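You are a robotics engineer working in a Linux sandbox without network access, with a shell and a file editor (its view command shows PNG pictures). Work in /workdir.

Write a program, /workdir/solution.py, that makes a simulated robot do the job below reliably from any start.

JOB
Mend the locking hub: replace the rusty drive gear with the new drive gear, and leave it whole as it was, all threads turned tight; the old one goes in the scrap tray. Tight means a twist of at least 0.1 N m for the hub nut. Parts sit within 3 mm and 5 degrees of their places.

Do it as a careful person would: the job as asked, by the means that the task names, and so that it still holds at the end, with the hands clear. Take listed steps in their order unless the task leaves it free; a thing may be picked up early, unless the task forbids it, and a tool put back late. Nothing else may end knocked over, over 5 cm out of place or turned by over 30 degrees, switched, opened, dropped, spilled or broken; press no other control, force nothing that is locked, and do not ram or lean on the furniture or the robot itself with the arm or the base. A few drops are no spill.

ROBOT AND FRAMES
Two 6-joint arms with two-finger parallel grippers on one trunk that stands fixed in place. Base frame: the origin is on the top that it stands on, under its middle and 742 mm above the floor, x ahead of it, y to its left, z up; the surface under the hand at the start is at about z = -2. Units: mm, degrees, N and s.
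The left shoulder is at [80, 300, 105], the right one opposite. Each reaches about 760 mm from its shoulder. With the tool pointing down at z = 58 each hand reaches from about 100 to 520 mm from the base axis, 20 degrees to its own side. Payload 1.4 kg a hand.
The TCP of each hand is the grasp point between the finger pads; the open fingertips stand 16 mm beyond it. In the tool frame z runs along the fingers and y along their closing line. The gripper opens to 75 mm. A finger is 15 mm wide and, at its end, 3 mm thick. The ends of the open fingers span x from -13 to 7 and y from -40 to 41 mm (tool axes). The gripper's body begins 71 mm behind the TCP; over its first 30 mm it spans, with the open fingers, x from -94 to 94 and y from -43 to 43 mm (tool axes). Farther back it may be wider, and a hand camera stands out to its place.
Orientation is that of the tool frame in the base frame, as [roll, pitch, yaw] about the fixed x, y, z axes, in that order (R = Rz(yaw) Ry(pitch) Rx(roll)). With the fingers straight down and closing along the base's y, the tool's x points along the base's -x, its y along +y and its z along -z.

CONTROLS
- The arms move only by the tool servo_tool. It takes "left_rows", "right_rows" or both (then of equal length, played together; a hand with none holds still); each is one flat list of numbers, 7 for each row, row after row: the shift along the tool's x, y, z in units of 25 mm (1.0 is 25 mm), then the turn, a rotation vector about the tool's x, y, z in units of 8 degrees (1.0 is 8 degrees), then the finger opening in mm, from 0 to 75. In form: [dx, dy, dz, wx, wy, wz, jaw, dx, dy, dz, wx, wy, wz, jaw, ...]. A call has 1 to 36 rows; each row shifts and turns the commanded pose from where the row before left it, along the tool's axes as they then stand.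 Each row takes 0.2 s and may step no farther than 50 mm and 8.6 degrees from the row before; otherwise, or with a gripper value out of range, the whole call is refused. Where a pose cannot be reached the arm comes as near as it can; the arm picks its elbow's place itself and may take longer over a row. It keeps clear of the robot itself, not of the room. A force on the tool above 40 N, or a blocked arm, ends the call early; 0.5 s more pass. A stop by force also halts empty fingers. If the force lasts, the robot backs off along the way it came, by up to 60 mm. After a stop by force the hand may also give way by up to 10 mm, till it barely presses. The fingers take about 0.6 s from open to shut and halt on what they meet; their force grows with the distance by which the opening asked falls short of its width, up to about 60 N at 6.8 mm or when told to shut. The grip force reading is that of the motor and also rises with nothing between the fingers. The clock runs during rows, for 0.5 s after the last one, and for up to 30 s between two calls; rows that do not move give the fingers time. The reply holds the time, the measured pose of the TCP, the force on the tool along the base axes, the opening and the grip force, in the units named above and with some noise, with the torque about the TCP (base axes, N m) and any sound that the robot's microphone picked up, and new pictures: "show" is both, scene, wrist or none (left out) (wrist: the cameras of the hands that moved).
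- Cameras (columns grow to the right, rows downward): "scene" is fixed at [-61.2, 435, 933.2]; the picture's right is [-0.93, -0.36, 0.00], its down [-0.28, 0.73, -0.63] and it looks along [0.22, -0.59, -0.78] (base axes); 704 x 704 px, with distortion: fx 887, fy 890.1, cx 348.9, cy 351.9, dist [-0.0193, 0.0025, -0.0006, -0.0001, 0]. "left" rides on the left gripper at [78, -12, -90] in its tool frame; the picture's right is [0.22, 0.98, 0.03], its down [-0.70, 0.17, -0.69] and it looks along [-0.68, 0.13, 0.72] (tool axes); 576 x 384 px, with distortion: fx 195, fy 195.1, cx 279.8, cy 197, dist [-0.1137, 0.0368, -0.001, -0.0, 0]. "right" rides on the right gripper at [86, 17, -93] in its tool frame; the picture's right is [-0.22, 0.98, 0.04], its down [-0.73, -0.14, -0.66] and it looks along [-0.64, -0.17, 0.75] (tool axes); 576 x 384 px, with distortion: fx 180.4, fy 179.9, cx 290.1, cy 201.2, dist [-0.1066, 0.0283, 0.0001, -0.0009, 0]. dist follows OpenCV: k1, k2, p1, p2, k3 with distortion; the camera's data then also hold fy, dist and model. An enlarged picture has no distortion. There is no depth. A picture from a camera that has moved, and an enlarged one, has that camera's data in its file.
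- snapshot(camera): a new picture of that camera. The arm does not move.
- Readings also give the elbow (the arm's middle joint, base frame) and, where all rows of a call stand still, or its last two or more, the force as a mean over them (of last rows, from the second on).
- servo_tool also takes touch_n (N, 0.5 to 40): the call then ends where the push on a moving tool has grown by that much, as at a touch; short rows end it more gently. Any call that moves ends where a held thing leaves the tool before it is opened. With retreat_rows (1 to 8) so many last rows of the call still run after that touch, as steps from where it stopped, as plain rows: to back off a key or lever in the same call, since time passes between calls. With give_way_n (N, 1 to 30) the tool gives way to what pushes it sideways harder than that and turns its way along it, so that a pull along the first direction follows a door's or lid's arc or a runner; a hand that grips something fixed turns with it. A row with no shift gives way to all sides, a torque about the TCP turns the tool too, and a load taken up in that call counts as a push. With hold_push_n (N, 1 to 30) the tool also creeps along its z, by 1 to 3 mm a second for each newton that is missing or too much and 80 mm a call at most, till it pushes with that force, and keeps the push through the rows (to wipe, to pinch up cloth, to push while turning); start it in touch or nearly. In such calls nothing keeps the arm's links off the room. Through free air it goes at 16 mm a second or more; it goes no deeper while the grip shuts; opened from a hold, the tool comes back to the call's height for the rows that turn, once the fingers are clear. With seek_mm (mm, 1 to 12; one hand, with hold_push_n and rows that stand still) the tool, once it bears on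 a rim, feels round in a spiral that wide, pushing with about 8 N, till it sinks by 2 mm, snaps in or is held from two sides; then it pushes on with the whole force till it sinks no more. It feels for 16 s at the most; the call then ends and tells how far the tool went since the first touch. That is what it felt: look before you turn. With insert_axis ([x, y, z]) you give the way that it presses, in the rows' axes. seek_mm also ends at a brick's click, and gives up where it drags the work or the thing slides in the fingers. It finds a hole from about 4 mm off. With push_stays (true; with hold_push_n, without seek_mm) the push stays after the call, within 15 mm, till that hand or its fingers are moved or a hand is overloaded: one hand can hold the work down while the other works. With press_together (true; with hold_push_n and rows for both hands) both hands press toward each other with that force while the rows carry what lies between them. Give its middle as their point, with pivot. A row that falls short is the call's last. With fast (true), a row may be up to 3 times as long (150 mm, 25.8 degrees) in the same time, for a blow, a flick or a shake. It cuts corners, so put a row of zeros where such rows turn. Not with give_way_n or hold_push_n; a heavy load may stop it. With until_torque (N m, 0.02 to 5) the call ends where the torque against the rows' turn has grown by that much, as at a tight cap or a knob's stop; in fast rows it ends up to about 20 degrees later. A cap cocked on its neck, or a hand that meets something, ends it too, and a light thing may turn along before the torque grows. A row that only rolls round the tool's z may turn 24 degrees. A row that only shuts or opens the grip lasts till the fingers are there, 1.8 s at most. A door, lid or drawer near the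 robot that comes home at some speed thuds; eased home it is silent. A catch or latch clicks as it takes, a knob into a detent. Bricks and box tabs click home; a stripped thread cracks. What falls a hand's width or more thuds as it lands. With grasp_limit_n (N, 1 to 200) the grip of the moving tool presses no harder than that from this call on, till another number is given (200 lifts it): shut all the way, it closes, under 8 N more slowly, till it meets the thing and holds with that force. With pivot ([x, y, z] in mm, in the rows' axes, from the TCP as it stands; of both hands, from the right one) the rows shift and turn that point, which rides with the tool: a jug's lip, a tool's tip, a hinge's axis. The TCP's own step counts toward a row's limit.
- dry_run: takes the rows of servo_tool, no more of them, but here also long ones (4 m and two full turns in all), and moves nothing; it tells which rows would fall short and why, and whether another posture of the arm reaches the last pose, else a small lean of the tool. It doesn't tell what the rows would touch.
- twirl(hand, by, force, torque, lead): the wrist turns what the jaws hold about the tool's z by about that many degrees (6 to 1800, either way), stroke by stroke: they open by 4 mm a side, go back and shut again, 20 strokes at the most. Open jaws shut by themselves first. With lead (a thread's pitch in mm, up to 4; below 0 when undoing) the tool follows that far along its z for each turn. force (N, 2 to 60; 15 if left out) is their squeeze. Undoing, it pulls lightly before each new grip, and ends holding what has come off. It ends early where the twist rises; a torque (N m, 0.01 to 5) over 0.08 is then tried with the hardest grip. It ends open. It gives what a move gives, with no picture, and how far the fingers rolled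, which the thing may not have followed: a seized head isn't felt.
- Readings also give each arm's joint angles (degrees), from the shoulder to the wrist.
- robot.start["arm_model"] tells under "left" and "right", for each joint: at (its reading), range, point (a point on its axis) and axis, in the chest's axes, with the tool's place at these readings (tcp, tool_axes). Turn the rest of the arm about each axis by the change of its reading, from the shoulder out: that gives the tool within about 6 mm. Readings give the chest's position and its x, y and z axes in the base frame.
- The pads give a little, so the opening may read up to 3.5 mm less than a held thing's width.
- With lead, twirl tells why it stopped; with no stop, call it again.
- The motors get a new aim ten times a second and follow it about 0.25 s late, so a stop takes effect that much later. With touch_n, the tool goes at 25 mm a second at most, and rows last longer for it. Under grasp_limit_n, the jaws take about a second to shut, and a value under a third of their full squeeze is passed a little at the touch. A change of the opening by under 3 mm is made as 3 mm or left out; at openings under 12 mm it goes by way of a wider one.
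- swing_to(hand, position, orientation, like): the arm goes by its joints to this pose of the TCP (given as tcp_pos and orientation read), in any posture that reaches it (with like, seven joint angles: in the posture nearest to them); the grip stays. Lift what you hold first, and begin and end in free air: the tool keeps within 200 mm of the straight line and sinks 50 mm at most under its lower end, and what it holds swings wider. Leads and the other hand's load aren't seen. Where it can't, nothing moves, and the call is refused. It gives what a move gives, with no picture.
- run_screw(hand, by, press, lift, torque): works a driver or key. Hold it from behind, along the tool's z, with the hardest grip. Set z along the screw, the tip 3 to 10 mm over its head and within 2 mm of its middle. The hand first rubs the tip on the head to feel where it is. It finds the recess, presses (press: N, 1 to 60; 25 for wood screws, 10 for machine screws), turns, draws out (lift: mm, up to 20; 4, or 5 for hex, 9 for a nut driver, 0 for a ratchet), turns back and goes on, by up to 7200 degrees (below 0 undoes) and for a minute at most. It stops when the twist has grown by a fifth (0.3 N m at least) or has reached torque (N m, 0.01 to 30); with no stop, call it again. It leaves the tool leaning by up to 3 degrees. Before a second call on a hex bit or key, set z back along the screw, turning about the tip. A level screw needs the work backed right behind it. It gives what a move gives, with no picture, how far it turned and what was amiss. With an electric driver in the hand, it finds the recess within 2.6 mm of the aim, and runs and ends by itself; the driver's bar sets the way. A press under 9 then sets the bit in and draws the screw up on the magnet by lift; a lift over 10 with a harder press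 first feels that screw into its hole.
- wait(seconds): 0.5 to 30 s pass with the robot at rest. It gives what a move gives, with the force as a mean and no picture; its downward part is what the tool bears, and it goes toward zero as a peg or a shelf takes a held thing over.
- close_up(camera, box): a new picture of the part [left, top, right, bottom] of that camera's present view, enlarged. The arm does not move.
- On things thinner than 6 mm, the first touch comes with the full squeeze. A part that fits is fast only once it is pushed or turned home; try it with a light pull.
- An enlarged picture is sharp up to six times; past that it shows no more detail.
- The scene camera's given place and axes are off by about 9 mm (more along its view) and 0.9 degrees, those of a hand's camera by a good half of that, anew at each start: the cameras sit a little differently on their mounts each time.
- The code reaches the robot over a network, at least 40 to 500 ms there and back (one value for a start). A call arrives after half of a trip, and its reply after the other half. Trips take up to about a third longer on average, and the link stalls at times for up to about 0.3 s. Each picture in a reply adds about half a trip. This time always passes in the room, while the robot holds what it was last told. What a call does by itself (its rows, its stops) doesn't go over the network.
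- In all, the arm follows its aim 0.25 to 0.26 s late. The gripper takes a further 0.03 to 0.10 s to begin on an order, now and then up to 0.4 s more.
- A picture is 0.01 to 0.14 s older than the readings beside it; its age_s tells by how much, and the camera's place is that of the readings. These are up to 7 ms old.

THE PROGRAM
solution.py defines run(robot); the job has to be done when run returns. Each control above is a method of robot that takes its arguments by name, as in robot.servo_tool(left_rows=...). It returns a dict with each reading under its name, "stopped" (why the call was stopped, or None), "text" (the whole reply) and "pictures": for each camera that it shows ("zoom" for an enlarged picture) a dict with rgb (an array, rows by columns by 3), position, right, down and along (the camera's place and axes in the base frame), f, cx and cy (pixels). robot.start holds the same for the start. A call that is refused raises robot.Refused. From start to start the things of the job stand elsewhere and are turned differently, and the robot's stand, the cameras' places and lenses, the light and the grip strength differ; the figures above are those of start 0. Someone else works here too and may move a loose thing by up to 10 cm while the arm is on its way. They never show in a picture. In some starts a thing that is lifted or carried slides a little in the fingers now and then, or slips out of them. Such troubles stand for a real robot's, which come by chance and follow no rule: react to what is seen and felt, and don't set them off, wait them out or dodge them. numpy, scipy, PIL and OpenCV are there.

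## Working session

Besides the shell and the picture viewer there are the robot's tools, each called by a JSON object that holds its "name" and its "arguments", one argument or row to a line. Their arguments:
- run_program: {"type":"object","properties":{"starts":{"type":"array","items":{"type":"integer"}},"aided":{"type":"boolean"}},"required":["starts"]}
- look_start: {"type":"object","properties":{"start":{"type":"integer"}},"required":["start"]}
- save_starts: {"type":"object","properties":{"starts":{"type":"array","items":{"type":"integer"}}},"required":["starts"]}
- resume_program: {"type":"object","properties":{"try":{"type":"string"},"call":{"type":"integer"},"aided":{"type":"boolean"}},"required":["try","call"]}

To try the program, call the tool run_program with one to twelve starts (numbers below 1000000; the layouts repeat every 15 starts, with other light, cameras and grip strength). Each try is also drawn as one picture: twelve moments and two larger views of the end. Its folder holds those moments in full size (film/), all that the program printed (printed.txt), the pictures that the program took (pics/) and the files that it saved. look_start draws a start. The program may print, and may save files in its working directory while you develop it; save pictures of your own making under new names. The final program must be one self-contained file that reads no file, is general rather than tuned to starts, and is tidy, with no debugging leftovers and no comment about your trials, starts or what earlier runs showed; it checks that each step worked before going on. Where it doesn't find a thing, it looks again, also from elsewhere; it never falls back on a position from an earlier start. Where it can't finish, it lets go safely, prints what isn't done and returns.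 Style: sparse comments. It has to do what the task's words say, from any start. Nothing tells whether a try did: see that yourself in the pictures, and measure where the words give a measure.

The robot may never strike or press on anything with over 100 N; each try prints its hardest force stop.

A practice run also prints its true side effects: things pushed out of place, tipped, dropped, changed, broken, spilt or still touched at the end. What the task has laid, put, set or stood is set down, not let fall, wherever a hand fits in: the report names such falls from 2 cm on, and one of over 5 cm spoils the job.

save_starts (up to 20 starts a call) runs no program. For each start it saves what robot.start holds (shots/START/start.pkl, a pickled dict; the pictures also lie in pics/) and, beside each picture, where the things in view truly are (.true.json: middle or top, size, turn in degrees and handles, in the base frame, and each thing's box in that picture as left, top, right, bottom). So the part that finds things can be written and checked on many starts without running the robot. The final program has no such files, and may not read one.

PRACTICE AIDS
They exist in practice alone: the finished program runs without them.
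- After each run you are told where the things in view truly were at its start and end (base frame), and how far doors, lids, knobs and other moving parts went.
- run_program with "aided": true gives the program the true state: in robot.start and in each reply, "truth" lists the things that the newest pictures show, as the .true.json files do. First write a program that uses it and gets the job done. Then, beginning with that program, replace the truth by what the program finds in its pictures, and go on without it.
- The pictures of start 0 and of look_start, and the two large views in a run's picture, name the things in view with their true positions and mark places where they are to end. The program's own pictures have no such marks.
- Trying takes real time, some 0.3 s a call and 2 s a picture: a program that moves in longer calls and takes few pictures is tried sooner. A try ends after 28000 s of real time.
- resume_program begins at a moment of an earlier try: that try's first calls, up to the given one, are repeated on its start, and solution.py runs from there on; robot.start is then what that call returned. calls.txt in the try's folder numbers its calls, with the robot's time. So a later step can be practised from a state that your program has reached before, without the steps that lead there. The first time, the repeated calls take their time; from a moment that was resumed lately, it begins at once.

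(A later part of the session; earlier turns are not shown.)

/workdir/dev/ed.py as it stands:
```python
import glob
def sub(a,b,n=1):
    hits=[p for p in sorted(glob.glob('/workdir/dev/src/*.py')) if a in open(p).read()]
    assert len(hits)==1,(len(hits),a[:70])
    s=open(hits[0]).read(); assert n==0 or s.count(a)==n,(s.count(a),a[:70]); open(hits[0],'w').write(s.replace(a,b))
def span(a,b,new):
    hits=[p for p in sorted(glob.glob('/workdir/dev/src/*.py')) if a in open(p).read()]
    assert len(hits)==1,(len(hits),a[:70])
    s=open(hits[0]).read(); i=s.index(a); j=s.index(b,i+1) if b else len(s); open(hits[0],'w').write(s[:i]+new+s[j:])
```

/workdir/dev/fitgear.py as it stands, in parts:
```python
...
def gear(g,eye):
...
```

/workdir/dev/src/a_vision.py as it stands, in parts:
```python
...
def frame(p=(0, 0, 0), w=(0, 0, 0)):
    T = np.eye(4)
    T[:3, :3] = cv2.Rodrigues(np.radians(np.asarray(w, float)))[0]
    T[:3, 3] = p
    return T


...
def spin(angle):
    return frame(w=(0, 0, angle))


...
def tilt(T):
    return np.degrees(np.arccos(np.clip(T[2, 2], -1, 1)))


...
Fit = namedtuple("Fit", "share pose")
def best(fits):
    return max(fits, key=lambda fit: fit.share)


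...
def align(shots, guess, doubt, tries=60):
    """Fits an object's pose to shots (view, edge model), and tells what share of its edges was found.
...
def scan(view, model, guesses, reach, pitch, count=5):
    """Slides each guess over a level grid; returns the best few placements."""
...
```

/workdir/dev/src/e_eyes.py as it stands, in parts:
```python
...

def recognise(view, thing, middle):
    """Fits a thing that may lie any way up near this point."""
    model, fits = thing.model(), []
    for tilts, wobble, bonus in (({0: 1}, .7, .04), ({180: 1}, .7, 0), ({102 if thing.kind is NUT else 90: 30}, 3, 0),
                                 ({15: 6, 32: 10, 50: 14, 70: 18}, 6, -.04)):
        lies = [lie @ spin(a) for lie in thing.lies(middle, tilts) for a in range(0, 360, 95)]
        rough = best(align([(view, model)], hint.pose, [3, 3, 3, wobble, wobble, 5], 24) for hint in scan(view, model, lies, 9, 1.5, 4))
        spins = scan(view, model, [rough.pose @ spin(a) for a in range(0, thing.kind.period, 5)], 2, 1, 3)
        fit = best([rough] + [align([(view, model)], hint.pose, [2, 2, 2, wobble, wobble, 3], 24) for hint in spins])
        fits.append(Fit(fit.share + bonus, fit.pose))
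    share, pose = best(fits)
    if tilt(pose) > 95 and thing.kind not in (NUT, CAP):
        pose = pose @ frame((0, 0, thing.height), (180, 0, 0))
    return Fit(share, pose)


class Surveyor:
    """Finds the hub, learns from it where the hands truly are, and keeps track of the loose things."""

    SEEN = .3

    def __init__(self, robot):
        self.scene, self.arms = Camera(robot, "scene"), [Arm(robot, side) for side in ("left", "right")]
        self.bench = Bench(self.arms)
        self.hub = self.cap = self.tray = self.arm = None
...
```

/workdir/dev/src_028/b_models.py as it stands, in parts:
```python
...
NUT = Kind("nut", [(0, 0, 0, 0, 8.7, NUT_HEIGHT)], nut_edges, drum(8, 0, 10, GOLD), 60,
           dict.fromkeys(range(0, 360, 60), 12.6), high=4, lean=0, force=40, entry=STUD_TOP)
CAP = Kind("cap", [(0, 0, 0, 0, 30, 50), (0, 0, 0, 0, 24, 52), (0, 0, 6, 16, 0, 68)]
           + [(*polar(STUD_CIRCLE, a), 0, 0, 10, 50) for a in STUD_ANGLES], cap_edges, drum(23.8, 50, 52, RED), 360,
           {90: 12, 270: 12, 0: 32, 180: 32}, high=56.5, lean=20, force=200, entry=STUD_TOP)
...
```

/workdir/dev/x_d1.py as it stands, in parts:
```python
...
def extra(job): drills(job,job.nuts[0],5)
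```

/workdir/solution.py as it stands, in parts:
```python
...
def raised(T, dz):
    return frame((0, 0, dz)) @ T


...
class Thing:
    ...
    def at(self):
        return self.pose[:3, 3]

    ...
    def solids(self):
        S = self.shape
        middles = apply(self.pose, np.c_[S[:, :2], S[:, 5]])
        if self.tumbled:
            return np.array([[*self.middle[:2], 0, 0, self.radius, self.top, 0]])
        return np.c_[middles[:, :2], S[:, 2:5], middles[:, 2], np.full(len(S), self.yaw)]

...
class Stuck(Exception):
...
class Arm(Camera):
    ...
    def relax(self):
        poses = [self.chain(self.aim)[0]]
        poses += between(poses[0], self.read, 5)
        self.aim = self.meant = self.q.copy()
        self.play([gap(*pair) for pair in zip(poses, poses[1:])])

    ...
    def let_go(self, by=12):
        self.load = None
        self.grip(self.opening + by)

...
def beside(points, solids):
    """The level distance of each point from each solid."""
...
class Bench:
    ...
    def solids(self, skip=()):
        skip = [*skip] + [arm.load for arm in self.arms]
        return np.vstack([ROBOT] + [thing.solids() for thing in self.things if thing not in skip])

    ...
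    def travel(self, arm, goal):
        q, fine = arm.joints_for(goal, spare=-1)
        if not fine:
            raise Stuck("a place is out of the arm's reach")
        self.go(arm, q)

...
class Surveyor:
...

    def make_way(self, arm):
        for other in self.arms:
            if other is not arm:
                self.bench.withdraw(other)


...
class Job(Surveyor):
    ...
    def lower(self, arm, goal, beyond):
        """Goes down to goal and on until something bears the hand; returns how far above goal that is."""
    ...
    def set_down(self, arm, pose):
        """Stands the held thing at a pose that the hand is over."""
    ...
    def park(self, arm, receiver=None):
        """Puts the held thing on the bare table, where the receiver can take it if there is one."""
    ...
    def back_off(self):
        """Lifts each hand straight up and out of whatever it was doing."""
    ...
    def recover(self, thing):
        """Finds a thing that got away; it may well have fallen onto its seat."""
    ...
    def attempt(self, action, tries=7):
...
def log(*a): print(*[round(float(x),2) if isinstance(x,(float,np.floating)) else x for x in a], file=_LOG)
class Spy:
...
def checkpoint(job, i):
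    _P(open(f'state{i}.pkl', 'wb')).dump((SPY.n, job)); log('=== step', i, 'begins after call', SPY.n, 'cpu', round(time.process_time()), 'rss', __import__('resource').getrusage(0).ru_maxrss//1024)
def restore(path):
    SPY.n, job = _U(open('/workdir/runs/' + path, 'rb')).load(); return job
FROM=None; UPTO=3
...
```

```bash
cd /workdir/dev && cat src/f_job.py
```

```text
# ---------------------------------------------------------------- the job

class Job(Surveyor):
    NUT_JAW, TIGHT = 23., .3

    def steps(self):
        return [("finding the things", self.take_stock),
                ("bringing the new gear within reach", lambda: self.bring(self.new, self.arm)),
                *((f"undoing nut {i + 1}", lambda i=i: self.remove(self.nuts[i])) for i in range(3)),
                ("taking the cap off", lambda: self.remove(self.cap)),
                ("taking the spring out", lambda: self.remove(self.spring)),
                ("putting the rusty gear in the scrap tray", self.discard),
                ("fitting the new gear", lambda: self.install(self.new)),
                ("putting the spring back", lambda: self.install(self.spring)),
                ("putting the cap back", lambda: self.install(self.cap)),
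                *((f"tightening nut {i + 1}", lambda i=i: self.fasten(self.nuts[i])) for i in range(3)),
                ("taking the hands clear", lambda: self.make_way(None))]

    def take_stock(self):
        views = self.survey()
        part = lambda kind, *where: Thing(kind, self.hub.spot(*where), self.hub.size, self.hub.spot(*where))
        self.new, self.old = part(NEW_GEAR, GEAR_SEAT), part(OLD_GEAR, GEAR_SEAT)
        self.washer, self.spring, self.cap = part(WASHER, BODY_TOP), part(SPRING, SPRING_SEAT), part(CAP, BODY_TOP)
        self.nuts = [part(NUT, THREAD_TOP, STUD_CIRCLE, a) for a in STUD_ANGLES]
        for nut in self.nuts:
            nut.pose = raised(nut.seat, nut.size * (CAP_TOP + 1 - THREAD_TOP))
        self.bench.things += [self.old, self.spring, self.cap, *self.nuts]
        self.find_tray(views)
        self.search(self.new, [hint.pose[:2, 3] for hint in self.hints(views, self.new, (100, 0), 900)[:3]])
        self.bench.things.append(self.new)
        self.bench.chart(self.bench.bare | (norm(CELLS - self.new.at[:2], axis=2) < 45))
        keep("map", None, views[0], room=self.bench.room, solids=self.bench.solids())

    # ---- picking up and putting down

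    def on_hub(self, thing):
        return norm(thing.at[:2] - thing.seat[:2, 3]) < 4 and not thing.tumbled and all(arm.load is not thing for arm in self.arms)

    def rise(self, pose):
        """How far a thing has to be lifted from this pose before it may go sideways."""
        if norm(pose[:2, 3] - self.hub.at[:2]) < 60:
            return self.hub.spot(STUD_TOP + 6)[2, 3] - pose[2, 3] + min(tilt(pose) / 2, 25)
        return 42.

    def best_grasp(self, arm, thing, seating=False):
        """The best way to take a thing, if need be one that also suits its seat: (worth, grasp, width)."""
        bench, options = self.bench, []
        for grasp, width, worth in thing.rescues() if thing.tumbled else thing.grasps():
            worth += bench.ease(arm, (thing.pose @ grasp)[None], width + 14, self.rise(thing.pose), [thing])[0]
            if seating and worth > -np.inf:
                worth += bench.ease(arm, thing.seats() @ grasp, width + 12, self.rise(thing.seat), [thing, *self.above(thing)]).max()
            options.append((worth, grasp, width))
        return max(options, key=lambda option: option[0])

    def above(self, thing):
        stack = [self.new, self.old, self.spring, self.cap, *self.nuts]
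        return stack[stack.index(thing) + 1:]

    def pick(self, arm, thing, seating=False):
        self.make_way(arm)
        for _ in range(5):
            (worth, grasp, width), before = self.best_grasp(arm, thing, seating), thing.pose
            if worth == -np.inf:
                raise Stuck(f"the hand can't get at the {thing.name}")
            arm.jaw = width + 14
            self.bench.travel(arm, raised(before @ grasp, self.rise(before)))
            if self.on_hub(thing):
                self.sight(arm)
            if not self.inspect(arm, thing, before, 3 if self.on_hub(thing) else 14):
                self.search(thing)
            elif norm(thing.at - before[:3, 3]) < 15 and (thing.tumbled or abs(gap(before, thing.pose)[5]) < 12):
                break
        else:
            raise Stuck(f"the {thing.name} isn't where it seems to be")

        def aim():
            if thing.tumbled:
                return min((thing.pose @ other for other, _, _ in thing.rescues()), key=lambda tool: norm(gap(tool, before @ grasp)))
            return frame(thing.at, (0, 0, thing.yaw)) @ grasp

        arm.settle(raised(aim(), thing.top + 4 - apply(aim(), (0, 0, TIP))[2]), 1)
        self.inspect(arm, thing, thing.pose, 4, 5)
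        goal = aim()
        arm.settle(goal, 1)
        arm.grip(0, thing.kind.force)
        log("picked", thing.name, arm.opening, width)
        if abs(arm.opening - width) > (5 if thing.tumbled else 3):
            arm.grip(width + 14)
            raise Stuck(f"the fingers missed the {thing.name}")
        self.lift(arm, thing, goal)

    def lift(self, arm, thing, tool):
        on_shaft = thing.kind.edges is gear_edges and self.on_hub(thing)
        arm.load, arm.hold, arm.width = thing, inv(tool) @ thing.pose, arm.opening
        rise = self.rise(thing.pose)
        if on_shaft:
            self.shed_washer(arm, tool @ arm.hold)
        arm.move(raised(tool, rise), pace=6)
        arm.settle(raised(tool, rise), 3)
        self.check_hold(arm)

    def shed_washer(self, arm, seat):
        """Keeps a lifted gear on the shaft until the washer, which may cling to it, is seen on its seat."""
        washer = self.washer
        for height in (15, 28):
            arm.move(raised(seat @ inv(arm.hold), height), pace=8)
            for count in range(1, 50):
                if self.inspect(arm, washer, washer.seat, 1, doubt=(.5, .5, .5, .3, .3, .1), sure=.5):
                    break
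                if count % 15 == 0:
                    self.sink(arm, seat)
                self.wriggle(arm, raised(seat, height), 2.5)
            else:
                raise Stuck("the washer clings to the gear")

    def wriggle(self, arm, pose, width):
        """Circles and twists the held thing about a pose."""
        twist, tool = 100 / max(arm.load.radius, 20), inv(arm.hold)
        arm.press(*(pose @ frame([*polar(width * swell, 45 * i), 0], (0, 0, twist * swell * np.sin(i / 2))) @ tool
                    for i, swell in enumerate(np.sin(np.linspace(0, np.pi, 34)))), pace=6)

    def check_hold(self, arm):
        """Notes how the held thing sits in the fingers, and tells whether it was seen."""
        thing, guess = arm.load, arm.pose @ arm.hold
        if not any(self.inspect(arm, thing, guess, *doubt) for doubt in
                   ((3, 25 if thing is self.new else 5, (1, 1, 1.5, 1.5, 1.5, 2), .33), (10, 25, (2, 2, 5, 8, 8, 4), .27))):
            fit = self.discern(arm, thing, guess)
            if fit.share < .27:
                return False
            thing.pose = fit.pose
        arm.hold = inv(arm.pose) @ thing.pose
        if apply(arm.pose, (0, 0, TIP))[2] > thing.top + 1:
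            arm.let_go()
            raise Stuck(f"the {thing.name} stayed behind")
        return True

    def lower(self, arm, goal, beyond):
        """Goes down to goal and on until something bears the hand; returns how far above goal that is."""
        aim = height = arm.pose[2, 3] - goal[2, 3]
        while height - aim < 5.5 and height > -beyond:
            aim -= 4.5
            arm.press(raised(goal, aim))
            height = arm.pose[2, 3] - goal[2, 3]
        log("lowered", height)
        return height

    def set_down(self, arm, pose):
        """Stands the held thing at a pose that the hand is over."""
        self.check_hold(arm)
        thing, goal = arm.load, pose @ inv(arm.hold)
        arm.move(raised(goal, 8), pace=10)
        height = self.lower(arm, goal, 10)
        arm.relax()
        if abs(height) > 8:
            self.bench.chart(self.bench.bare & (norm(CELLS - pose[:2, 3], axis=2) > thing.radius + 10))
            raise Stuck(f"the {thing.name} found no level ground")
        arm.let_go()
        arm.move(raised(arm.pose, 42), pace=10)
        if thing.tumbled or not self.inspect(arm, thing, frame(thing.at, (0, 0, thing.yaw)), 6, 15, sure=.28):
            self.search(thing)

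    def placings(self, arm, spots, z, receiver=None):
        """Poses of the held thing at these spots, as upright as the hand can make it, and how well the hands fit."""
        thing, tool = arm.load, inv(arm.hold)
        lie = frame(w=unit(np.cross((0, 0, 1), tool[:3, 2])) * max(0, 180 - tilt(tool) - 36 * (abs(tool[2, 1]) < .6)))
        hull = apply(lie, thing.hull())
        lie = frame(-np.r_[hull.mean(0)[:2], hull[:, 2].min()]) @ lie
        poses = np.array([frame([*spot, z], (0, 0, bearing(spot - arm.base) + turn - heading(lie @ tool))) @ lie
                          for spot in spots for turn in (-80, -40, 0, 40, 80)])
        worth = self.bench.ease(arm, poses @ tool, arm.opening + 16, 42)
        if tilt(lie) > 45:
            again = [[hand(pose[:3, 3] + (0, 0, 9), bearing(pose[:3, 2]) + a, lean) for pose in poses] for a, lean in ((0, -36), (180, 36))]
            worth += np.max([self.bench.ease(arm, np.array(tools), 2 * thing.radius + 12, 42) for tools in again], 0).clip(-200)
        elif receiver:
            worth += np.max([self.bench.ease(receiver, poses @ grasp, width + 14, 50) for grasp, width, _ in thing.grasps()[::3]], 0)
        return poses, worth

    def free_spot(self, arm, receiver):
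        bench, thing, spots = self.bench, arm.load, CELLS[::3, ::3].reshape(-1, 2)
        room = np.minimum(bench.room_at(spots), beside(spots, bench.solids()).min(1)) - thing.radius
        reach = np.max([abs(norm(spots - user.base, axis=1) - 250) for user in (arm, receiver or arm)], 0)
        merit = np.minimum(room, 14 if receiver else 90 if tilt(arm.hold) < 140 else 45) - .1 * reach - .03 * norm(spots - self.hub.at[:2], axis=1)
        chosen = [i for i in np.argsort(-merit) if room[i] > (7 if receiver else 12) and reach[i] < 195][:60]
        if chosen:
            poses, worth = self.placings(arm, spots[chosen], bench.level, receiver)
            if worth.max() > -np.inf:
                return poses[np.argmax(worth + np.repeat(merit[chosen], 5))]
        raise Stuck(f"there is no room to put the {thing.name} down")

    def park(self, arm, receiver=None):
        """Puts the held thing on the bare table, where the receiver can take it if there is one."""
        bench, thing = self.bench, arm.load
        for _ in range(4):
            pose = self.free_spot(arm, receiver)
            bench.travel(arm, raised(pose @ inv(arm.hold), 42))
            view = arm.look()
            view.cover(apply(inv(arm.mount) @ arm.hold, thing.hull(3)))
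            taken = cv2.morphologyEx((bench.votes(view) < 0).astype(np.uint8), cv2.MORPH_OPEN, np.ones((7, 7))) > 0
            taken &= norm(CELLS - pose[:2, 3], axis=2) < thing.radius + 8
            log("park", thing.name, pose[:2, 3], taken.sum())
            keep("park", arm, view, spot=pose)
            if taken.sum() < 6:
                break
            bench.chart(bench.bare & ~taken)
        self.set_down(arm, pose)

    def bring(self, thing, arm):
        """Stands a thing up and moves it over the table until this hand can take it."""
        for _ in range(6):
            carrier = next((other for other in self.arms if other.load), None)
            if carrier is arm or not (carrier or thing.tumbled or self.best_grasp(arm, thing, thing is not self.old)[0] == -np.inf):
                return
            receiver = None if thing.tumbled else arm
            if not carrier:
                carrier = max(self.arms, key=lambda other: self.best_grasp(other, thing)[0] + 40 * (other is arm))
                self.pick(carrier, thing)
            self.park(carrier, None if carrier is arm else receiver)
            self.make_way(arm)
        raise Stuck(f"the {thing.name} can't be brought within reach")

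    def fetch(self, thing, arm):
        self.bring(thing, arm)
        if arm.load is not thing:
            self.pick(arm, thing, seating=thing is not self.old)

    # ---- taking the hub apart

    def remove(self, thing):
        arm = self.arm
        if thing.kind is NUT and self.on_hub(thing):
            self.unscrew(thing)
        elif self.on_hub(thing):
            self.pick(arm, thing)
        else:
            self.fetch(thing, arm)
        self.park(arm)

    def tray_spot(self, arm):
        gear, floor = self.old, self.tray.solids()[:1]
        spots = CELLS[::3, ::3].reshape(-1, 2)
        room = -beside(spots, floor)[:, 0] - gear.radius
        poses, worth = self.placings(arm, spots[room > 12], floor[0, 5])
        worth += np.repeat(np.minimum(room[room > 12], 30), 5)
        return poses[np.argmax(worth)] if worth.max() > -np.inf else None

    def discard(self):
        gear = self.old
        arm = next((arm for arm in self.arms if arm.load), self.arm)
        self.fetch(gear, arm)
        if self.tray_spot(arm) is None:
            arm = next(other for other in self.arms if other is not arm)
            self.fetch(gear, arm)
        for _ in range(4):
            pose, before = self.tray_spot(arm), self.tray.at
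            if pose is None:
                raise Stuck("the scrap tray is out of reach")
            for q in self.bench.vantages(arm, before)[:1]:
                self.bench.go(arm, q)
            view = arm.look()
            view.cover(apply(inv(arm.mount) @ arm.hold, gear.hull(3)))
            keep("tray", arm, view)
            self.find_tray([view])
            if norm(self.tray.at - before) < 12:
                break
        pose = self.tray_spot(arm)
        self.bench.travel(arm, raised(pose @ inv(arm.hold), 42))
        self.set_down(arm, pose)

    # ---- putting it together

    def seat_for(self, arm, seen=True):
        """Of the held thing's equal ways to sit, the one that suits the hand best."""
        thing = arm.load
        worth = self.bench.ease(arm, thing.seats() @ inv(arm.hold), arm.opening + 10, self.rise(thing.seat))
        if worth.max() == -np.inf or not seen:
            self.back_off()
            self.park(arm)
            raise Stuck(f"the {thing.name} sat askew in the fingers")
        return thing.seats()[np.argmax(worth)]

    def install(self, thing):
        arm = self.arm
        self.fetch(thing, arm)
        rise = self.rise(thing.seat)
        self.bench.travel(arm, raised(self.seat_for(arm) @ inv(arm.hold), rise))
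        entry = self.hub.spot(thing.kind.entry)[2, 3] - thing.seat[2, 3]
        for above in (5, 2.5, 1.5):
            self.sight(arm)
            seat = self.seat_for(arm, self.check_hold(arm))
            log("over seat", gap(seat, thing.pose), truth_of(thing.name, self.hub))
            arm.settle(raised(seat @ inv(arm.hold), entry + above), .5)
        if not self.sink(arm, seat):
            raise Stuck(f"the {thing.name} doesn't go home")
        arm.let_go(10)
        arm.move(raised(arm.pose, min(rise, 25)), pace=8)
        self.sight(arm)
        self.inspect(arm, thing, seat, 2, 5)
        log("seated", gap(seat, thing.pose), truth_of(thing.name, self.hub))
        arm.move(raised(seat @ inv(arm.hold), rise), pace=12)

    def sink(self, arm, seat):
        """Lowers the held thing onto its seat, wriggling it wherever it sticks."""
        for force, width in ((4, 2), (5, 3.5), (10, 2), (20, 2), (0, 0)):
            height = self.lower(arm, seat @ inv(arm.hold), 4)
            if height < 1.5 or not force:
                break
            self.wriggle(arm, raised(seat, height - force), width)
        arm.relax()
        return -4 < height < 2.5

    # ---- nuts

    def on_nut(self, nut, yaw, high):
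        return hand(nut.at + (0, 0, TIP + high), yaw)

    def plan_stroke(self, nut, way):
        """How high to take a nut, at which heading, and to which heading it can be turned."""
        arm, strokes = self.arm, []
        out = bearing(nut.at[:2] - arm.base)
        turns = way * np.arange(-180, 181, 4)
        yaws = out + wrap(nut.yaw - out, 60) + turns
        for high in (4, 5, 6, 7):
            q, fine = arm.joints_for([self.on_nut(nut, yaw, high) for yaw in yaws], spare=4)
            shut, wide = (self.bench.clearance(arm, q, jaw, [nut, self.hub]) for jaw in (15 * nut.size, self.NUT_JAW))
            for margin, cost in ((2, 0), (.7, 32)):
                for i in np.flatnonzero(fine & (wide > margin) & (turns % 60 == 0)):
                    run = np.cumprod((fine & (shut > margin + .6))[i:]) * (wide[i:] > margin)
                    if run[3:].any():
                        count = np.flatnonzero(run)[-1]
                        strokes.append((min(count, 50) - 3 * high - cost, high, yaws[i], yaws[i + count]))
        if not strokes:
            raise Stuck("there is no room to turn a nut")
        return max(strokes)[1:]

    def swivel(self, nut, yaw, high, turn, first=(), **options):
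        """Turns the hand about a nut to this heading and height, after the first poses."""
        arm = self.arm
        out, pose = bearing(nut.at[:2] - arm.base), [arm.pose, *first][-1]
        start, low = out + wrap(heading(pose) - out), pose[2, 3] - nut.at[2] - TIP
        shares = np.linspace(0, 1, int(abs(yaw - start) / turn) + 2)[1:]
        poses = [self.on_nut(nut, start + t * (yaw - start), low + t * (high - low)) for t in shares]
        return arm.follow(arm.joints_for([*first, *poses])[0], fast=turn > 8.4, **options)

    def gauge(self, nut, doubt=.7):
        """Notes the height and turn of a nut on its stud and returns that height in the hub's measure."""
        if not self.inspect(self.arm, nut, nut.pose, 1, 30, (.4, .4, doubt, .3, .3, 4)):
            nut.lost = True
            raise Stuck("a nut isn't on its stud")
        nut.pose = frame([*nut.seat[:2, 3], nut.at[2]], (0, 0, nut.yaw))
        return (nut.at[2] - self.hub.at[2]) / nut.size

    def reach_nut(self, nut, way):
        arm = self.arm
        arm.jaw = self.NUT_JAW
        self.bench.travel(arm, self.on_nut(nut, self.plan_stroke(nut, way)[1], self.rise(nut.pose) + 4))
        self.sight(arm)
        return self.gauge(nut, 1.5)

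    def take_nut(self, nut, way, force):
        """Grips a nut by its flats at the start of a stroke; returns its height, the fingers' and the stroke's ends."""
        arm, clear = self.arm, self.rise(nut.pose) + 4
        for _ in range(3):
            high, start, end = self.plan_stroke(nut, way)
            self.swivel(nut, start, clear, 16, between(arm.pose, self.on_nut(nut, heading(arm.pose), clear), 6))
            height = self.gauge(nut)
            start += wrap(nut.yaw - start, 60)
            if not arm.joints_for(self.on_nut(nut, start, high), spare=.5)[1] or way * (end - start) < 10:
                high, start, end = self.plan_stroke(nut, way)
                self.swivel(nut, start, clear, 16)
            arm.settle(self.on_nut(nut, start, clear - 4), 1.5, 1)
            arm.settle(self.on_nut(nut, start, high), 1.3)
            arm.grip(0, force)
            log("stroke", height, high, start, end, arm.opening, gap(self.on_nut(nut, start, high), arm.pose), truth_of("nut", self.hub, nut.at))
            if 10 < arm.opening / nut.size < 16:
                return height, high, start, end
            arm.grip(self.NUT_JAW)
            self.back_off()
            self.sight(arm)
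        raise Stuck("the fingers miss a nut")

    def unscrew(self, nut):
        arm = self.arm
        self.reach_nut(nut, 1)
        for _ in range(90):
            height, high, start, end = self.take_nut(nut, 1, NUT.force)
            climb = PITCH * (end - start) / 360
            nut.pose = frame(nut.at + (0, 0, nut.size * climb), (0, 0, end))
            if not self.swivel(nut, end, high, 10) and height + climb > THREAD_TOP - 3.5:
                before = arm.pose
                arm.move(raised(before, 8), pace=2.5)
                log("pulled", arm.pose[2, 3] - before[2, 3])
                if arm.pose[2, 3] > before[2, 3] + 4.5 and arm.opening > 9:
                    nut.seat = raised(nut.pose, -.3)
                    return self.lift(arm, nut, self.on_nut(nut, end, high))
                arm.press(before if arm.opening > 9 else arm.pose, pace=4)
            arm.grip(self.NUT_JAW)
        raise Stuck("a nut doesn't come off")

    def fasten(self, nut):
        arm = self.arm
        if not self.on_hub(nut):
            self.install(nut)
        self.reach_nut(nut, -1)
        for _ in range(90):
            height, high, start, end = self.take_nut(nut, -1, 28)
            climb = PITCH * (end - start) / 360
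            push = 3 if height > THREAD_TOP - 1 else 0
            near = height + climb < CAP_TOP + 2
            stopped = self.swivel(nut, end, high + climb * nut.size - push, 4 if near else 10, until_torque=.12)
            turned = (heading(arm.pose) - start - 30) % -360 + 30
            nut.pose = frame(nut.at + (0, 0, nut.size * PITCH * turned / 360), (0, 0, start + turned))
            arm.grip(self.NUT_JAW)
            if (stopped or height < CAP_TOP + .6) and self.cinch(nut):
                return arm.move(raised(arm.pose, self.rise(nut.pose)), pace=8)
        raise Stuck("a nut doesn't run down")

    def cinch(self, nut):
        """Turns a nut on in small steps; tells whether it bore the full twist down on the cap."""
        arm = self.arm
        height, high, start, end = self.take_nut(nut, -1, 200)
        arm.relax()
        aim, twists = heading(arm.pose), [0.]
        while np.mean(twists[-2:]) < self.TIGHT and len(twists) < 45:
            aim -= np.clip((self.TIGHT + .17 - twists[-1]) / .19, .3, 2)
            arm.press(self.on_nut(nut, aim, high))
            twists.append(arm.torque[2])
        log("cinched", np.array(twists[-3:]), len(twists), height, wrap(heading(arm.pose) - start), truth_of("nut", self.hub, nut.at))
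        nut.pose = frame(nut.at, (0, 0, heading(arm.pose)))
        arm.relax()
        arm.grip(self.NUT_JAW)
        return np.mean(twists[-2:]) >= self.TIGHT and height < CAP_TOP + 2.5

    # ---- the whole

    def back_off(self):
        """Lifts each hand straight up and out of whatever it was doing."""
        top = self.hub.spot(STUD_TOP + 10)[2, 3] if self.hub else 130
        for arm in self.arms:
            foot = arm.load.at[2] if arm.load else arm.pose[2, 3] - TIP
            if foot < top:
                if not arm.load:
                    arm.grip(max(arm.jaw, arm.opening + 8))
                poses = [raised(arm.pose, dz) for dz in np.arange(0, top - foot, 4)]
                arm.move(poses[max(0, np.cumprod(arm.joints_for(poses)[1]).sum() - 1)], pace=8)

    def recover(self, thing):
        """Finds a thing that got away; it may well have fallen onto its seat."""
        if norm(thing.at[:2] - thing.seat[:2, 3]) < 15:
            self.sight(self.arm)
            guesses = [thing.pose] + [raised(thing.seat, dz) for dz in (0, -6, 10, 20)]
            thing.lost = not any(self.inspect(self.arm, thing, guess, 3, sure=.42) for guess in guesses)
        if thing.lost:
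            self.search(thing)

    def attempt(self, action, tries=7):
        for count in range(tries):
            try:
                if count:
                    self.back_off()
                for thing in self.bench.things:
                    if thing.lost:
                        self.recover(thing)
                return action()
            except Stuck as trouble:
                log("TROUBLE", trouble, traceback.format_exc().count("\n"), [f.name for f in traceback.extract_tb(trouble.__traceback__)][2:])
                if count == tries - 1:
                    raise
```

```bash
cd /workdir/dev && cat devlog.py devrun.py x_drop.py x_d1.py m3.py dv.py sm.py mv.py sd.py
```

```text
import os, pickle, sys, time, traceback
np.set_printoptions(precision=2, suppress=True, linewidth=200, legacy='1.25')
_LOG = open('log.txt', 'w', buffering=1)
def log(*a): print(*[round(float(x),2) if isinstance(x,(float,np.floating)) else x for x in a], file=_LOG)
class Spy:
    def __init__(s, robot):
        s.r = robot; s.start = robot.start; s.Refused = robot.Refused; s.n = 0; s.last = robot.start; s.truth = robot.start.get('truth')
    def __getattr__(s, name):
        def call(**k):
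            o = getattr(s.r, name)(**k); s.n += 1
            s.truth = o.get('truth', s.truth)
            if 'time_s' in o and 'left_tcp_pos' in o:
                s.last = o
                h = k.get('hand') or ('left' if 'left_rows' in k else 'right')
                extra = [l for l in o['text'].split('\n') if not l.startswith(('time_s', 'left_', 'right_', 'chest')) and 'joints allow' not in l and 'stops so far' not in l]
                opts = ' '.join(f'{a[:6]}={b}' for a, b in k.items() if not a.endswith('rows'))
                f = lambda v: ','.join(str(x) for x in v)
                log(f"   #{s.n} {name[:2]} {h[0]} {len(k.get(h+'_rows',[]))//7} {opts} t={o['time_s']:.0f} p={f(o[h+'_tcp_pos'])} o={f(o[h+'_orientation'])} F={f(o[h+'_contact_force'])} T={f(o[h+'_torque'])} j={o[h+'_opening']} g={o[h+'_grasp_force']}", *(['!!', o['stopped'] or '', *extra] if extra or o['stopped'] else []))
            return o
        return call
def truth_of(name, hub, near=None):
    name = {'new gear': 'new drive', 'rusty gear': 'rusty', 'cap': 'hub cap'}.get(name, name)
    T = [t for t in SPY.truth or [] if name in t['name'] and 'centre' in t]
    if not T: return ''
    t = min(T, key=lambda t: norm(np.array(t['centre']) - (near if near is not None else hub.at + (0, 0, 200))))
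    return 'T', t['centre'], t['yaw'], t['tilt']
_K = [0]
os.makedirs('keep', exist_ok=True)
def keep(tag, arm, v, skip=False, **k):
    if skip: return
    d = dict(tag=tag, call=SPY.n, jpg=cv2.imencode('.jpg', v.rgb, [1, 96, cv2.IMWRITE_JPEG_SAMPLING_FACTOR, cv2.IMWRITE_JPEG_SAMPLING_FACTOR_444])[1], f=v.f, c=v.c, dist=v.dist, open=cv2.imencode('.png', v.open)[1], camera=v.pose, pose=arm.pose if arm else None, jaw=arm.opening if arm else 0, truth=SPY.truth, **k)
    pickle.dump(d, open(f'keep/{_K[0]:03d}.pkl', 'wb')); _K[0] += 1
class _P(pickle.Pickler):
    def persistent_id(s, o):
        if isinstance(o, Spy): return 'SPY'
        if isinstance(o, (Kind, type)) or callable(o):
            for n, g in globals().items():
                if g is o and (isinstance(o, Kind) or n in ('Kind','Fit') or getattr(o, '__module__', '') == __name__): return n
class _U(pickle.Unpickler):
    def persistent_load(s, n): return globals()[n]
def checkpoint(job, i):
    _P(open(f'state{i}.pkl', 'wb')).dump((SPY.n, job)); log('=== step', i, 'begins after call', SPY.n, 'cpu', round(time.process_time()), 'rss', __import__('resource').getrusage(0).ru_maxrss//1024)
def restore(path):
    SPY.n, job = _U(open('/workdir/runs/' + path, 'rb')).load(); return job
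def run(robot):
    global SPY
    SPY=Spy(robot); first=0
    if FROM: job=restore(f'{FROM[0]}/state{FROM[1]}.pkl'); first=FROM[1]
    else: job=Job(SPY)
    try:
        for i,(what,f) in enumerate(job.steps()):
            if i<first: continue
            checkpoint(job,i)
            if i>=UPTO: break
            job.attempt(f)
        else: checkpoint(job,i+1)
        if 'extra' in globals(): extra(job)
    except Exception:
        log(traceback.format_exc()); print(what,traceback.format_exc()[-200:])
import random
_rnd=random.Random()
def drop(job,arm,goal):
    path=job.bench.route(arm,arm.joints_for(goal)[0]); k=_rnd.randrange(0,max(1,len(path)-2)); thing=arm.load
    if k>25: arm.follow(path[:k-5]); path=path[k-5:]; k=5
    real=arm.robot
    class R:
        def servo_tool(s,**o):
            r=o[arm.side+'_rows']
            for i in range(k,len(r)//7): r[7*i+6]=min(75,arm.width+6)
            return real.servo_tool(**o)
    arm.robot=R(); arm.follow(path[:k+4]); arm.robot=real
    arm.load=None; thing.lost=True; job.scene.look(); log('DROP',thing.name,thing.middle,'hub',job.hub.at,truth_of(thing.name,job.hub,thing.middle))
def drills(job,thing,n):
    for i in range(n):
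        arm=job.arm
        job.attempt(lambda:job.fetch(thing,arm),4); log('FETCHED',thing.name)
        drop(job,arm,raised(job.seat_for(arm)@inv(arm.hold),job.rise(thing.seat)))
        checkpoint(job,100+_K[0])
        job.back_off()
    job.attempt(lambda:job.remove(thing),4); log('PARKED',thing.name)
def extra(job):
    st=job.steps(); k=int(abs(SPY.start['left_tcp_pos'][0]+SPY.start['right_tcp_pos'][2])*10+.5)%2; log('MODE',k)
    if k: return drills(job,job.nuts[0],14)
    for i in (3,4,5): job.attempt(st[i][1])
    job.attempt(st[6][1]); job.attempt(st[7][1]); checkpoint(job,8)
    for t,n in ((job.spring,4),(job.new,4),(job.cap,4)):
        try: drills(job,t,n)
        except Stuck as e:
            log('GAVE UP',t.name,e); t.lost=False; job.back_off()
            if job.arm.load: job.arm.let_go()
import random
_rnd=random.Random()
def drop(job,arm,goal):
    path=job.bench.route(arm,arm.joints_for(goal)[0]); k=_rnd.randrange(0,max(1,len(path)-2)); thing=arm.load
    if k>25: arm.follow(path[:k-5]); path=path[k-5:]; k=5
    real=arm.robot
    class R:
        def servo_tool(s,**o):
            r=o[arm.side+'_rows']
            for i in range(k,len(r)//7): r[7*i+6]=min(75,arm.width+6)
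            return real.servo_tool(**o)
    arm.robot=R(); arm.follow(path[:k+4]); arm.robot=real
    arm.load=None; thing.lost=True; job.scene.look(); log('DROP',thing.name,thing.middle,'hub',job.hub.at,truth_of(thing.name,job.hub,thing.middle))
def drills(job,thing,n):
    for i in range(n):
        arm=job.arm
        job.attempt(lambda:job.fetch(thing,arm),4); log('FETCHED',thing.name)
        drop(job,arm,raised(job.seat_for(arm)@inv(arm.hold),job.rise(thing.seat)))
        checkpoint(job,100+_K[0])
        job.back_off()
    job.attempt(lambda:job.remove(thing),4); log('PARKED',thing.name)
def extra(job): drills(job,job.nuts[0],5)
from sd import *
K=[k for k in kept(sys.argv[1],sys.argv[2]) if eval(sys.argv[3])]; ims=[]
for k in K:
    t=Thing(KIND[k['tag'][4:]],k['fit'],k['s']); f=recognise(k['v'],t,k['middle']); ims.append(crop(k,f.pose,txt=f"{k['i']} {f.share:.2f} t{tilt(f.pose):.0f}"))
tile(ims,8)
import os,pickle,glob,json,sys,time
os.environ.setdefault('OMP_NUM_THREADS','1');os.environ.setdefault('OPENBLAS_NUM_THREADS','1')
for _f in sorted(glob.glob(os.path.dirname(os.path.abspath(__file__))+'/src/*.py')): exec(compile(open(_f).read(),_f,'exec'))
np.set_printoptions(precision=2,suppress=True,linewidth=170)
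def pose_r(r,h):
    T=frame(r[h+'_tcp_pos']); T[:3,:3]=Rotation.from_euler('xyz',r[h+'_orientation'],degrees=True).as_matrix(); return T
def draw(v,uvs,k=1.5,crop=None,cols=((0,255,0),(255,0,255),(255,255,0)),gain=1,txt=None):
    im=cv2.resize(np.clip(v.rgb[...,::-1]*float(gain),0,255).astype(np.uint8),None,fx=k,fy=k,interpolation=cv2.INTER_CUBIC if k>=1 else cv2.INTER_AREA)
    for uv,col in zip(uvs,cols):
        for p in uv:
            if abs(p).max()<3000: cv2.circle(im,tuple(int(x) for x in np.round(((p+.5)*k-.5)*16)),16 if k>1 else 10,col,-1,cv2.LINE_AA,4)
    if crop is not None: im=np.ascontiguousarray(im[int(crop[1]*k):int(crop[3]*k),int(crop[0]*k):int(crop[2]*k)])
    if txt: cv2.putText(im,txt,(4,16),0,.5,(0,255,255),1,cv2.LINE_AA)
    return im
def uv_of(shot,T):
    v,c,m=shot; M=inv(c)@T; uv=v.normals(M,m(inv(M)[:3,3]))[0]; return uv[v.shows(uv)]
def tile(ims,cols,out='t.png'):
    H=max(i.shape[0] for i in ims);W=max(i.shape[1] for i in ims); m=np.zeros((-(-len(ims)//cols)*H,cols*W,3),np.uint8)
    for k,i in enumerate(ims):
        r,c=divmod(k,cols); m[r*H:r*H+i.shape[0],c*W:c*W+i.shape[1]]=i
    cv2.imwrite('/workdir/dev/'+out,m)
def truth_hub(tr):
    nuts=np.array([t['centre'] for t in tr if t['name']=='hub nut']); cap=[t for t in tr if t['name']=='hub cap'][0]
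    s=np.mean(np.array(cap['size'])/[84,77,68]); z=[t for t in tr if t['name']=='scrap tray'][0]['foot_top_z'][0]
    return frame([*nuts.mean(0)[:2],z],[0,0,cap['yaw']+90]),s
def bundle(groups,G,names,prior=.5,rounds=5,sig=(2,1.5,1,.7,.6),verbose=True):
    """groups: list of dict(shots=[(view,cam,modelfn(G,eye))],T,guess,doubt). Shape derivative by nearest-sample matching."""
    from scipy.spatial import cKDTree
    for it in range(rounds):
        sg=sig[min(it,len(sig)-1)]; data=[]
        for g in groups:
            Js=[];Jg=[];off=[];val=[]
            for v,c,m in g['shots']:
                M=inv(c)@g['T']; eye=inv(M)[:3,3]; E0=m(G,eye); uv,n=v.normals(M,E0); ok=v.shows(uv)
                if ok.sum()<2: continue
                E=E0[ok];uv=uv[ok];n=n[ok]
                pl,wo=v.edges(uv,n,E[:,7].astype(int),10); off.append(pl[:,20]); val.append(wo[:,20]*E[:,6])
                Js.append(np.stack([((v.project(apply(M@step(d),E[:,:3]))-uv)*n).sum(1) for d in 1e-3*np.eye(6)],1)*1e3)
                cols=[]
                for k in names:
                    E1=m({**G,k:G[k]+1e-4},eye)
                    P=E1[ok,:3] if len(E1)==len(E0) else E1[cKDTree(E1[:,:3]).query(E[:,:3])[1],:3]
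                    dd=((v.project(apply(M,P))-uv)*n).sum(1)*1e4; cols.append(np.where(abs(dd)<100,dd,0))
                Jg.append(np.stack(cols,1))
            data.append([np.concatenate(a) for a in(Js,Jg,off,val)])
        y=np.zeros(len(names)); xs=[np.zeros(6) for g in groups]
        for inner in range(25):
            A=np.eye(len(names))/prior**2; b=np.zeros(len(names)); keep=[]
            for g,(J,Jg,off,val),x in zip(groups,data,xs):
                w=val/(1+((off-J@x-Jg@y)/sg)**2)**2/sg**2; D=np.array(g['doubt'],float)**-2
                Pm=inv(J.T*w@J+np.diag(D)); C=Jg.T*w@J; r=J.T*w@off+D*gap(g['T'],g['guess'])
                A+=Jg.T*w@Jg-C@Pm@C.T; b+=Jg.T*w@off-C@Pm@r; keep.append((Pm,C,r))
            y=np.linalg.solve(A,b); xs=[Pm@(r-C.T@y) for Pm,C,r in keep]
        for k,d in zip(names,y): G[k]=float(G[k]+d)
        sh=[]
        for g,x,(J,Jg,off,val) in zip(groups,xs,data):
            g['T']=g['T']@step(x); sh.append(np.mean(np.exp(-.5*((off-J@x-Jg@y)/.8)**2)*(val>0)))
        if verbose: print('round',it,'share',np.round(np.mean(sh),3),'max step',np.round(abs(y).max(),2))
    print({k:round(G[k],2) for k in names}); return np.sqrt(np.diag(inv(A)))
def kept(run,tag=None):
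    out=[]
    for i,f in enumerate(sorted(glob.glob(f'/workdir/runs/{run}/keep/*.pkl'))):
        k=pickle.load(open(f,'rb')); k['i']=i
        if tag and not k['tag'].startswith(tag): continue
        k['rgb']=cv2.imdecode(k['jpg'],1); C=k['camera']
        v=View(dict(rgb=k['rgb'],f=k['f'][0],fy=k['f'][1],cx=k['c'][0],cy=k['c'][1],dist=k['dist'],position=C[:3,3],right=C[:3,0],down=C[:3,1],along=C[:3,2])); v.open=cv2.imdecode(k['open'],0); k['v']=v; out.append(k)
    return out
def uv_of(shot,T):
    v,m=shot[0],shot[-1]; M=inv(v.pose if len(shot)==2 else shot[1])@T; uv=v.normals(M,m(inv(M)[:3,3]))[0]; return uv[v.shows(uv)]
def state(run,i):
    class U(pickle.Unpickler):
        def persistent_load(s,n): return globals().get(n)
    return U(open(f'/workdir/runs/{run}/state{i}.pkl','rb')).load()[1]
log=keep=lambda *a,**k:None
import sys,glob,re
for d in sorted(glob.glob('/workdir/runs/'+sys.argv[1]+'*')):
    t=0;n=0;out=[];last=None;cnt={}
    for l in open(d+'/log.txt'):
        m=re.match(r'   #(\d+) .* t=(\d+)',l)
        if m:
            n,t=m.groups()
            if '!!' in l:
                x=l.split('!!')[1].strip(); x=re.sub(r'stopped in row \d+ \(\w+ hand\): ','',x)
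                h=re.findall(r'heard: \w+',x); x=re.sub(r'[\d.]+','',x)[:28]+' '.join(h)
                if x!=last: out.append(f'[#{n} {x}]')
                last=x
        elif l.startswith('==='): out.append(f'S{l.split()[2]}@{t}'); last=None
        elif l.startswith('TROUBLE'): out.append(f'<#{n} {l[8:60].strip()}>')
    print(d.split('/')[-1],' '.join(out))
import sys,glob,pickle,numpy as np
for d in sorted(glob.glob('/workdir/runs/'+sys.argv[1]+'*')):
    last={}
    for f in sorted(glob.glob(d+'/keep/*.pkl')):
        k=pickle.load(open(f,'rb'))
        for t in k['truth'] or []:
            n=t['name']
            if 'centre' in t and not any(x in n for x in('nut','gear','spring','hub cap','bronze','box')):
                if n in last and np.linalg.norm(np.subtract(t['centre'],last[n][1]))>1.5: print(d[14:],n,'moved between calls',last[n][0],k['call'],last[n][1],t['centre'],t.get('size'))
                last[n]=(k['call'],t['centre'])
from dv import *
KIND={'nut':NUT,'spring':SPRING,'cap':CAP,'new gear':NEW_GEAR,'rusty gear':OLD_GEAR,'washer':WASHER}
def crop(k,pose=None,px=230,txt=''):
    t=Thing(KIND[k['tag'].replace('dis ','')],k['fit'] if pose is None else pose,k['s']); v=k['v']; uv=v.pixels(apply(t.pose,t.hull(2))); c=uv.mean(0); r=max(np.ptp(uv,axis=0))*.6; z=px/2/r
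    im=cv2.warpAffine(np.ascontiguousarray(v.rgb[...,::-1]),np.array([[z,0,px/2-z*c[0]],[0,z,px/2-z*c[1]]]),(px,px),flags=cv2.INTER_CUBIC)
    for p in uv_of((v,t.model()),t.pose): cv2.circle(im,tuple(int(x) for x in np.round(((p-c)*z+px/2)*16)),11,(0,255,0),-1,cv2.LINE_AA,4)
    cv2.putText(im,txt or f"{k['i']} {k['share']:.2f} t{tilt(t.pose):.0f}",(4,16),0,.5,(255,255,0),1,cv2.LINE_AA); return im
if __name__=='__main__':
    K=kept(sys.argv[1],sys.argv[2]); K=[k for k in K if eval(sys.argv[3])]; tile([crop(k) for k in K[:32]],8)
```

```bash
cd /workdir/dev && python3 - <<'E'
from ed import *
span('def recognise(view, thing, middle):','class Surveyor:','''def recognise(view, thing, middle):
    """Fits a thing that may lie any way up near this point."""
    model, fits = thing.model(), []
    upended = frame((0, 0, thing.height), (180, 0, 0))

    def refined(guesses, reach, pitch, count, doubt):
        return best(align([(view, model)], hint.pose, doubt, 24) for hint in scan(view, model, guesses, reach, pitch, count))

    for tilts, wobble, bonus in (({0: 1}, .7, .04), ({180: 1}, .7, 0), ({102 if thing.kind is NUT else 90: 30}, 3, 0),
                                 ({15: 6, 32: 10, 50: 14, 70: 18}, 6, -.04)):
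        lies = np.array([lie @ spin(a) for lie in thing.lies(middle, tilts) for a in range(0, 360, 95)])
        facing = lies[:, :3, 2] @ (view.pose[:3, 3] - middle) > 0
        for side in np.unique(facing):
            rough = refined(lies[facing == side], 9, 1.5, 4, [3, 3, 3, wobble, wobble, 5])
            spins = [rough.pose @ spin(a) for a in range(0, thing.kind.period, 5)]
            fit = best([rough, refined(spins, 2, 1, 3, [2, 2, 2, wobble, wobble, 3])])
            fits.append(Fit(fit.share + bonus, fit.pose))
    share, pose = best(fits)
    return Fit(share, pose @ upended if tilt(pose) > 95 and thing.kind not in (NUT, CAP) else pose)


''')
E
time python3 m3.py 030_start20 'dis nut' "k['i'] in (51,59,62,66,70,78,144,150)"
```

```text
real	0m13.372s
user	0m11.511s
sys	0m0.191s
```

View /workdir/dev/t.png

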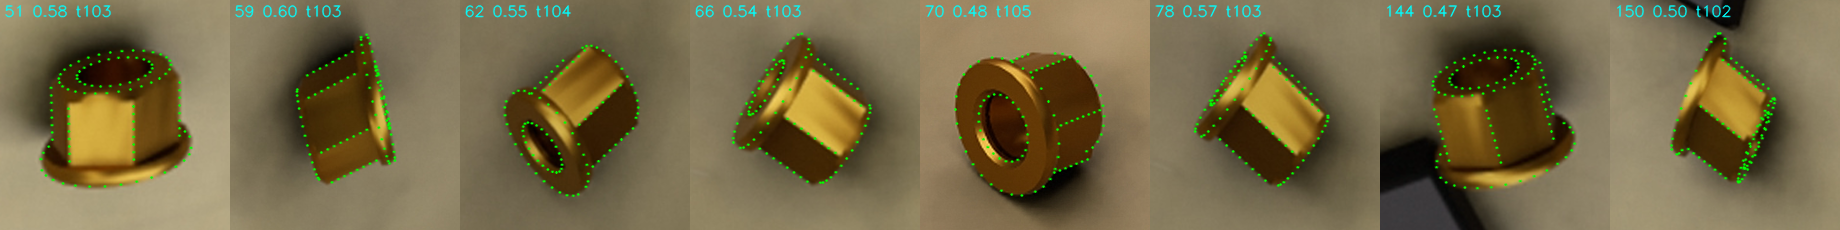

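```bash
cd /workdir/dev && python3 - <<'E'
from ed import *
span('    def attempt(self, action, tries=7):',None,'''    def attempt(self, action, tries=7):
        """Repeats an action until it works; returns the last trouble if it never does."""
        for count in range(tries):
            try:
                if count:
                    self.back_off()
                for thing in self.bench.things:
                    if thing.lost:
                        self.recover(thing)
                action()
                return None
            except (Stuck, self.scene.robot.Refused, ValueError, IndexError) as trouble:
                log("TROUBLE", repr(trouble), [(f.name, f.lineno) for f in traceback.extract_tb(trouble.__traceback__)][2:])
                last = trouble
        return last

    def unload(self, arm):
        """Puts down whatever a hand holds: on a free spot, or else right under it."""
        if arm.load and self.attempt(lambda: arm.load and self.park(arm), 2) and arm.load:
            self.lower(arm, raised(arm.pose, self.bench.level - arm.load.at[2]), 10)
            arm.relax()
            arm.let_go()

    def give_up(self):
        for thing in self.bench.things:
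            thing.lost = False
        for action in (self.back_off, *(lambda arm=arm: self.unload(arm) for arm in self.arms), self.back_off, self.make_way):
            self.attempt(action, 1)


def run(robot):
    job = Job(robot)
    steps = job.steps()
    for i, (_, action) in enumerate(steps):
        trouble = job.attempt(action)
        if trouble:
            print(f"Stopped: {trouble}. Not done:", "; ".join(name for name, _ in steps[i:]))
            return job.give_up()
    print("The hub is mended and the rusty gear is in the scrap tray.")
''')
sub('''    def make_way(self, arm):
''','''    def make_way(self, arm=None):
''')
sub('lambda: self.make_way(None))]','self.make_way)]')
sub('self.make_way(None)','self.make_way()')
sub('''        self.bench.travel(arm, raised(pose @ inv(arm.hold), 42))
        self.set_down(arm, pose)

    # ---- putting it together''','''        self.bench.travel(arm, raised(pose @ inv(arm.hold), 42))
        self.set_down(arm, pose)
        if beside(gear.middle, self.tray.solids()[:1])[0] > -gear.height / 2:
            raise Stuck("the rusty gear isn't in the scrap tray")

    # ---- putting it together''')
E
cat > devrun.py <<'E'
def must(job,f,n=7):
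    t=job.attempt(f,n)
    if t: raise t
def run(robot):
    global SPY
    SPY=Spy(robot); first=0
    if FROM: job=restore(f'{FROM[0]}/state{FROM[1]}.pkl'); first=FROM[1]
    else: job=Job(SPY)
    try:
        for i,(what,f) in enumerate(job.steps()):
            if i<first: continue
            checkpoint(job,i)
            if i>=UPTO: break
            must(job,f)
        else: checkpoint(job,i+1)
        if 'extra' in globals(): extra(job)
    except Exception:
        log(traceback.format_exc()); print(what,traceback.format_exc()[-200:]); log('=== step GIVEUP'); job.give_up()
E
sed -i 's/job\.attempt(/must(job,/g' x_drop.py x_d1.py
cat > rel <<'E'
#!/usr/bin/env python3
import glob,re,ast,sys
src=''.join(open(p).read() for p in sorted(glob.glob('/workdir/dev/src/*.py')))
src=''.join(l for l in src.splitlines(True) if not re.match(r'\s+(log|keep)\(',l))
ast.parse(src)
out=sys.argv[1] if len(sys.argv)>1 else '/workdir/solution.py'
open(out,'w').write(src)
print(out,src.count('\n'),'lines; longest',max(map(len,src.splitlines())),[w for w in ('truth','traceback','pickle','open(','SPY') if w in src])
E
chmod +x rel; ./rel /tmp/rel.py; python3 -m pyflakes /tmp/rel.py; ./mk None 99
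```

```text
/tmp/rel.py 1748 lines; longest 147 []
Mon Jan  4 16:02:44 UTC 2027
python3.13: No module named pyflakes
```

```bash
cd /workdir/dev && ./mk None 3
```

```text
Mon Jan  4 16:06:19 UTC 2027
```

{"name": "run_program", "arguments": {
  "starts": [6],
  "aided": true
}}

```text
start 6: the program ran to its end; ended at 472 s after 290 calls; force stops 0; side effects: none; picture: runs/031_start6/film.png
truly, at the start (base frame, mm): new drive gear middle [263.0, -11.0, 9.0], turned 129.0 degrees; hub cap middle [96.0, 95.0, 87.0], turned 82.0 degrees; hub nut middle [68.0, 100.0, 110.0], turned -45.0 degrees; hub nut middle [118.0, 60.0, 108.0], turned 82.0 degrees; hub nut middle [127.0, 123.0, 108.0], turned 82.0 degrees; scrap top [227.0, 474.0, 3.0], turned 138.0 degrees; scrap tray middle [227.0, 474.0, 13.0], turned 138.0 degrees
truly, at the end (base frame, mm): new drive gear middle [263.0, -11.0, 9.0], turned 129.0 degrees; hub cap middle [96.0, 95.0, 87.0], turned 82.0 degrees; hub nut middle [263.0, 143.0, 4.0], turned 52.0 degrees; hub nut middle [118.0, 60.0, 108.0], turned 82.0 degrees; hub nut middle [127.0, 123.0, 108.0], turned 82.0 degrees; scrap top [227.0, 474.0, 3.0], turned 138.0 degrees; scrap tray middle [227.0, 474.0, 13.0], turned 138.0 degrees; washer rest middle [-55.0, -113.0, 11.0], turned 67.0 degrees
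```

```bash
cd /workdir/dev && ./mk None 99
```

```text
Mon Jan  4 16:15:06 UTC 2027
```

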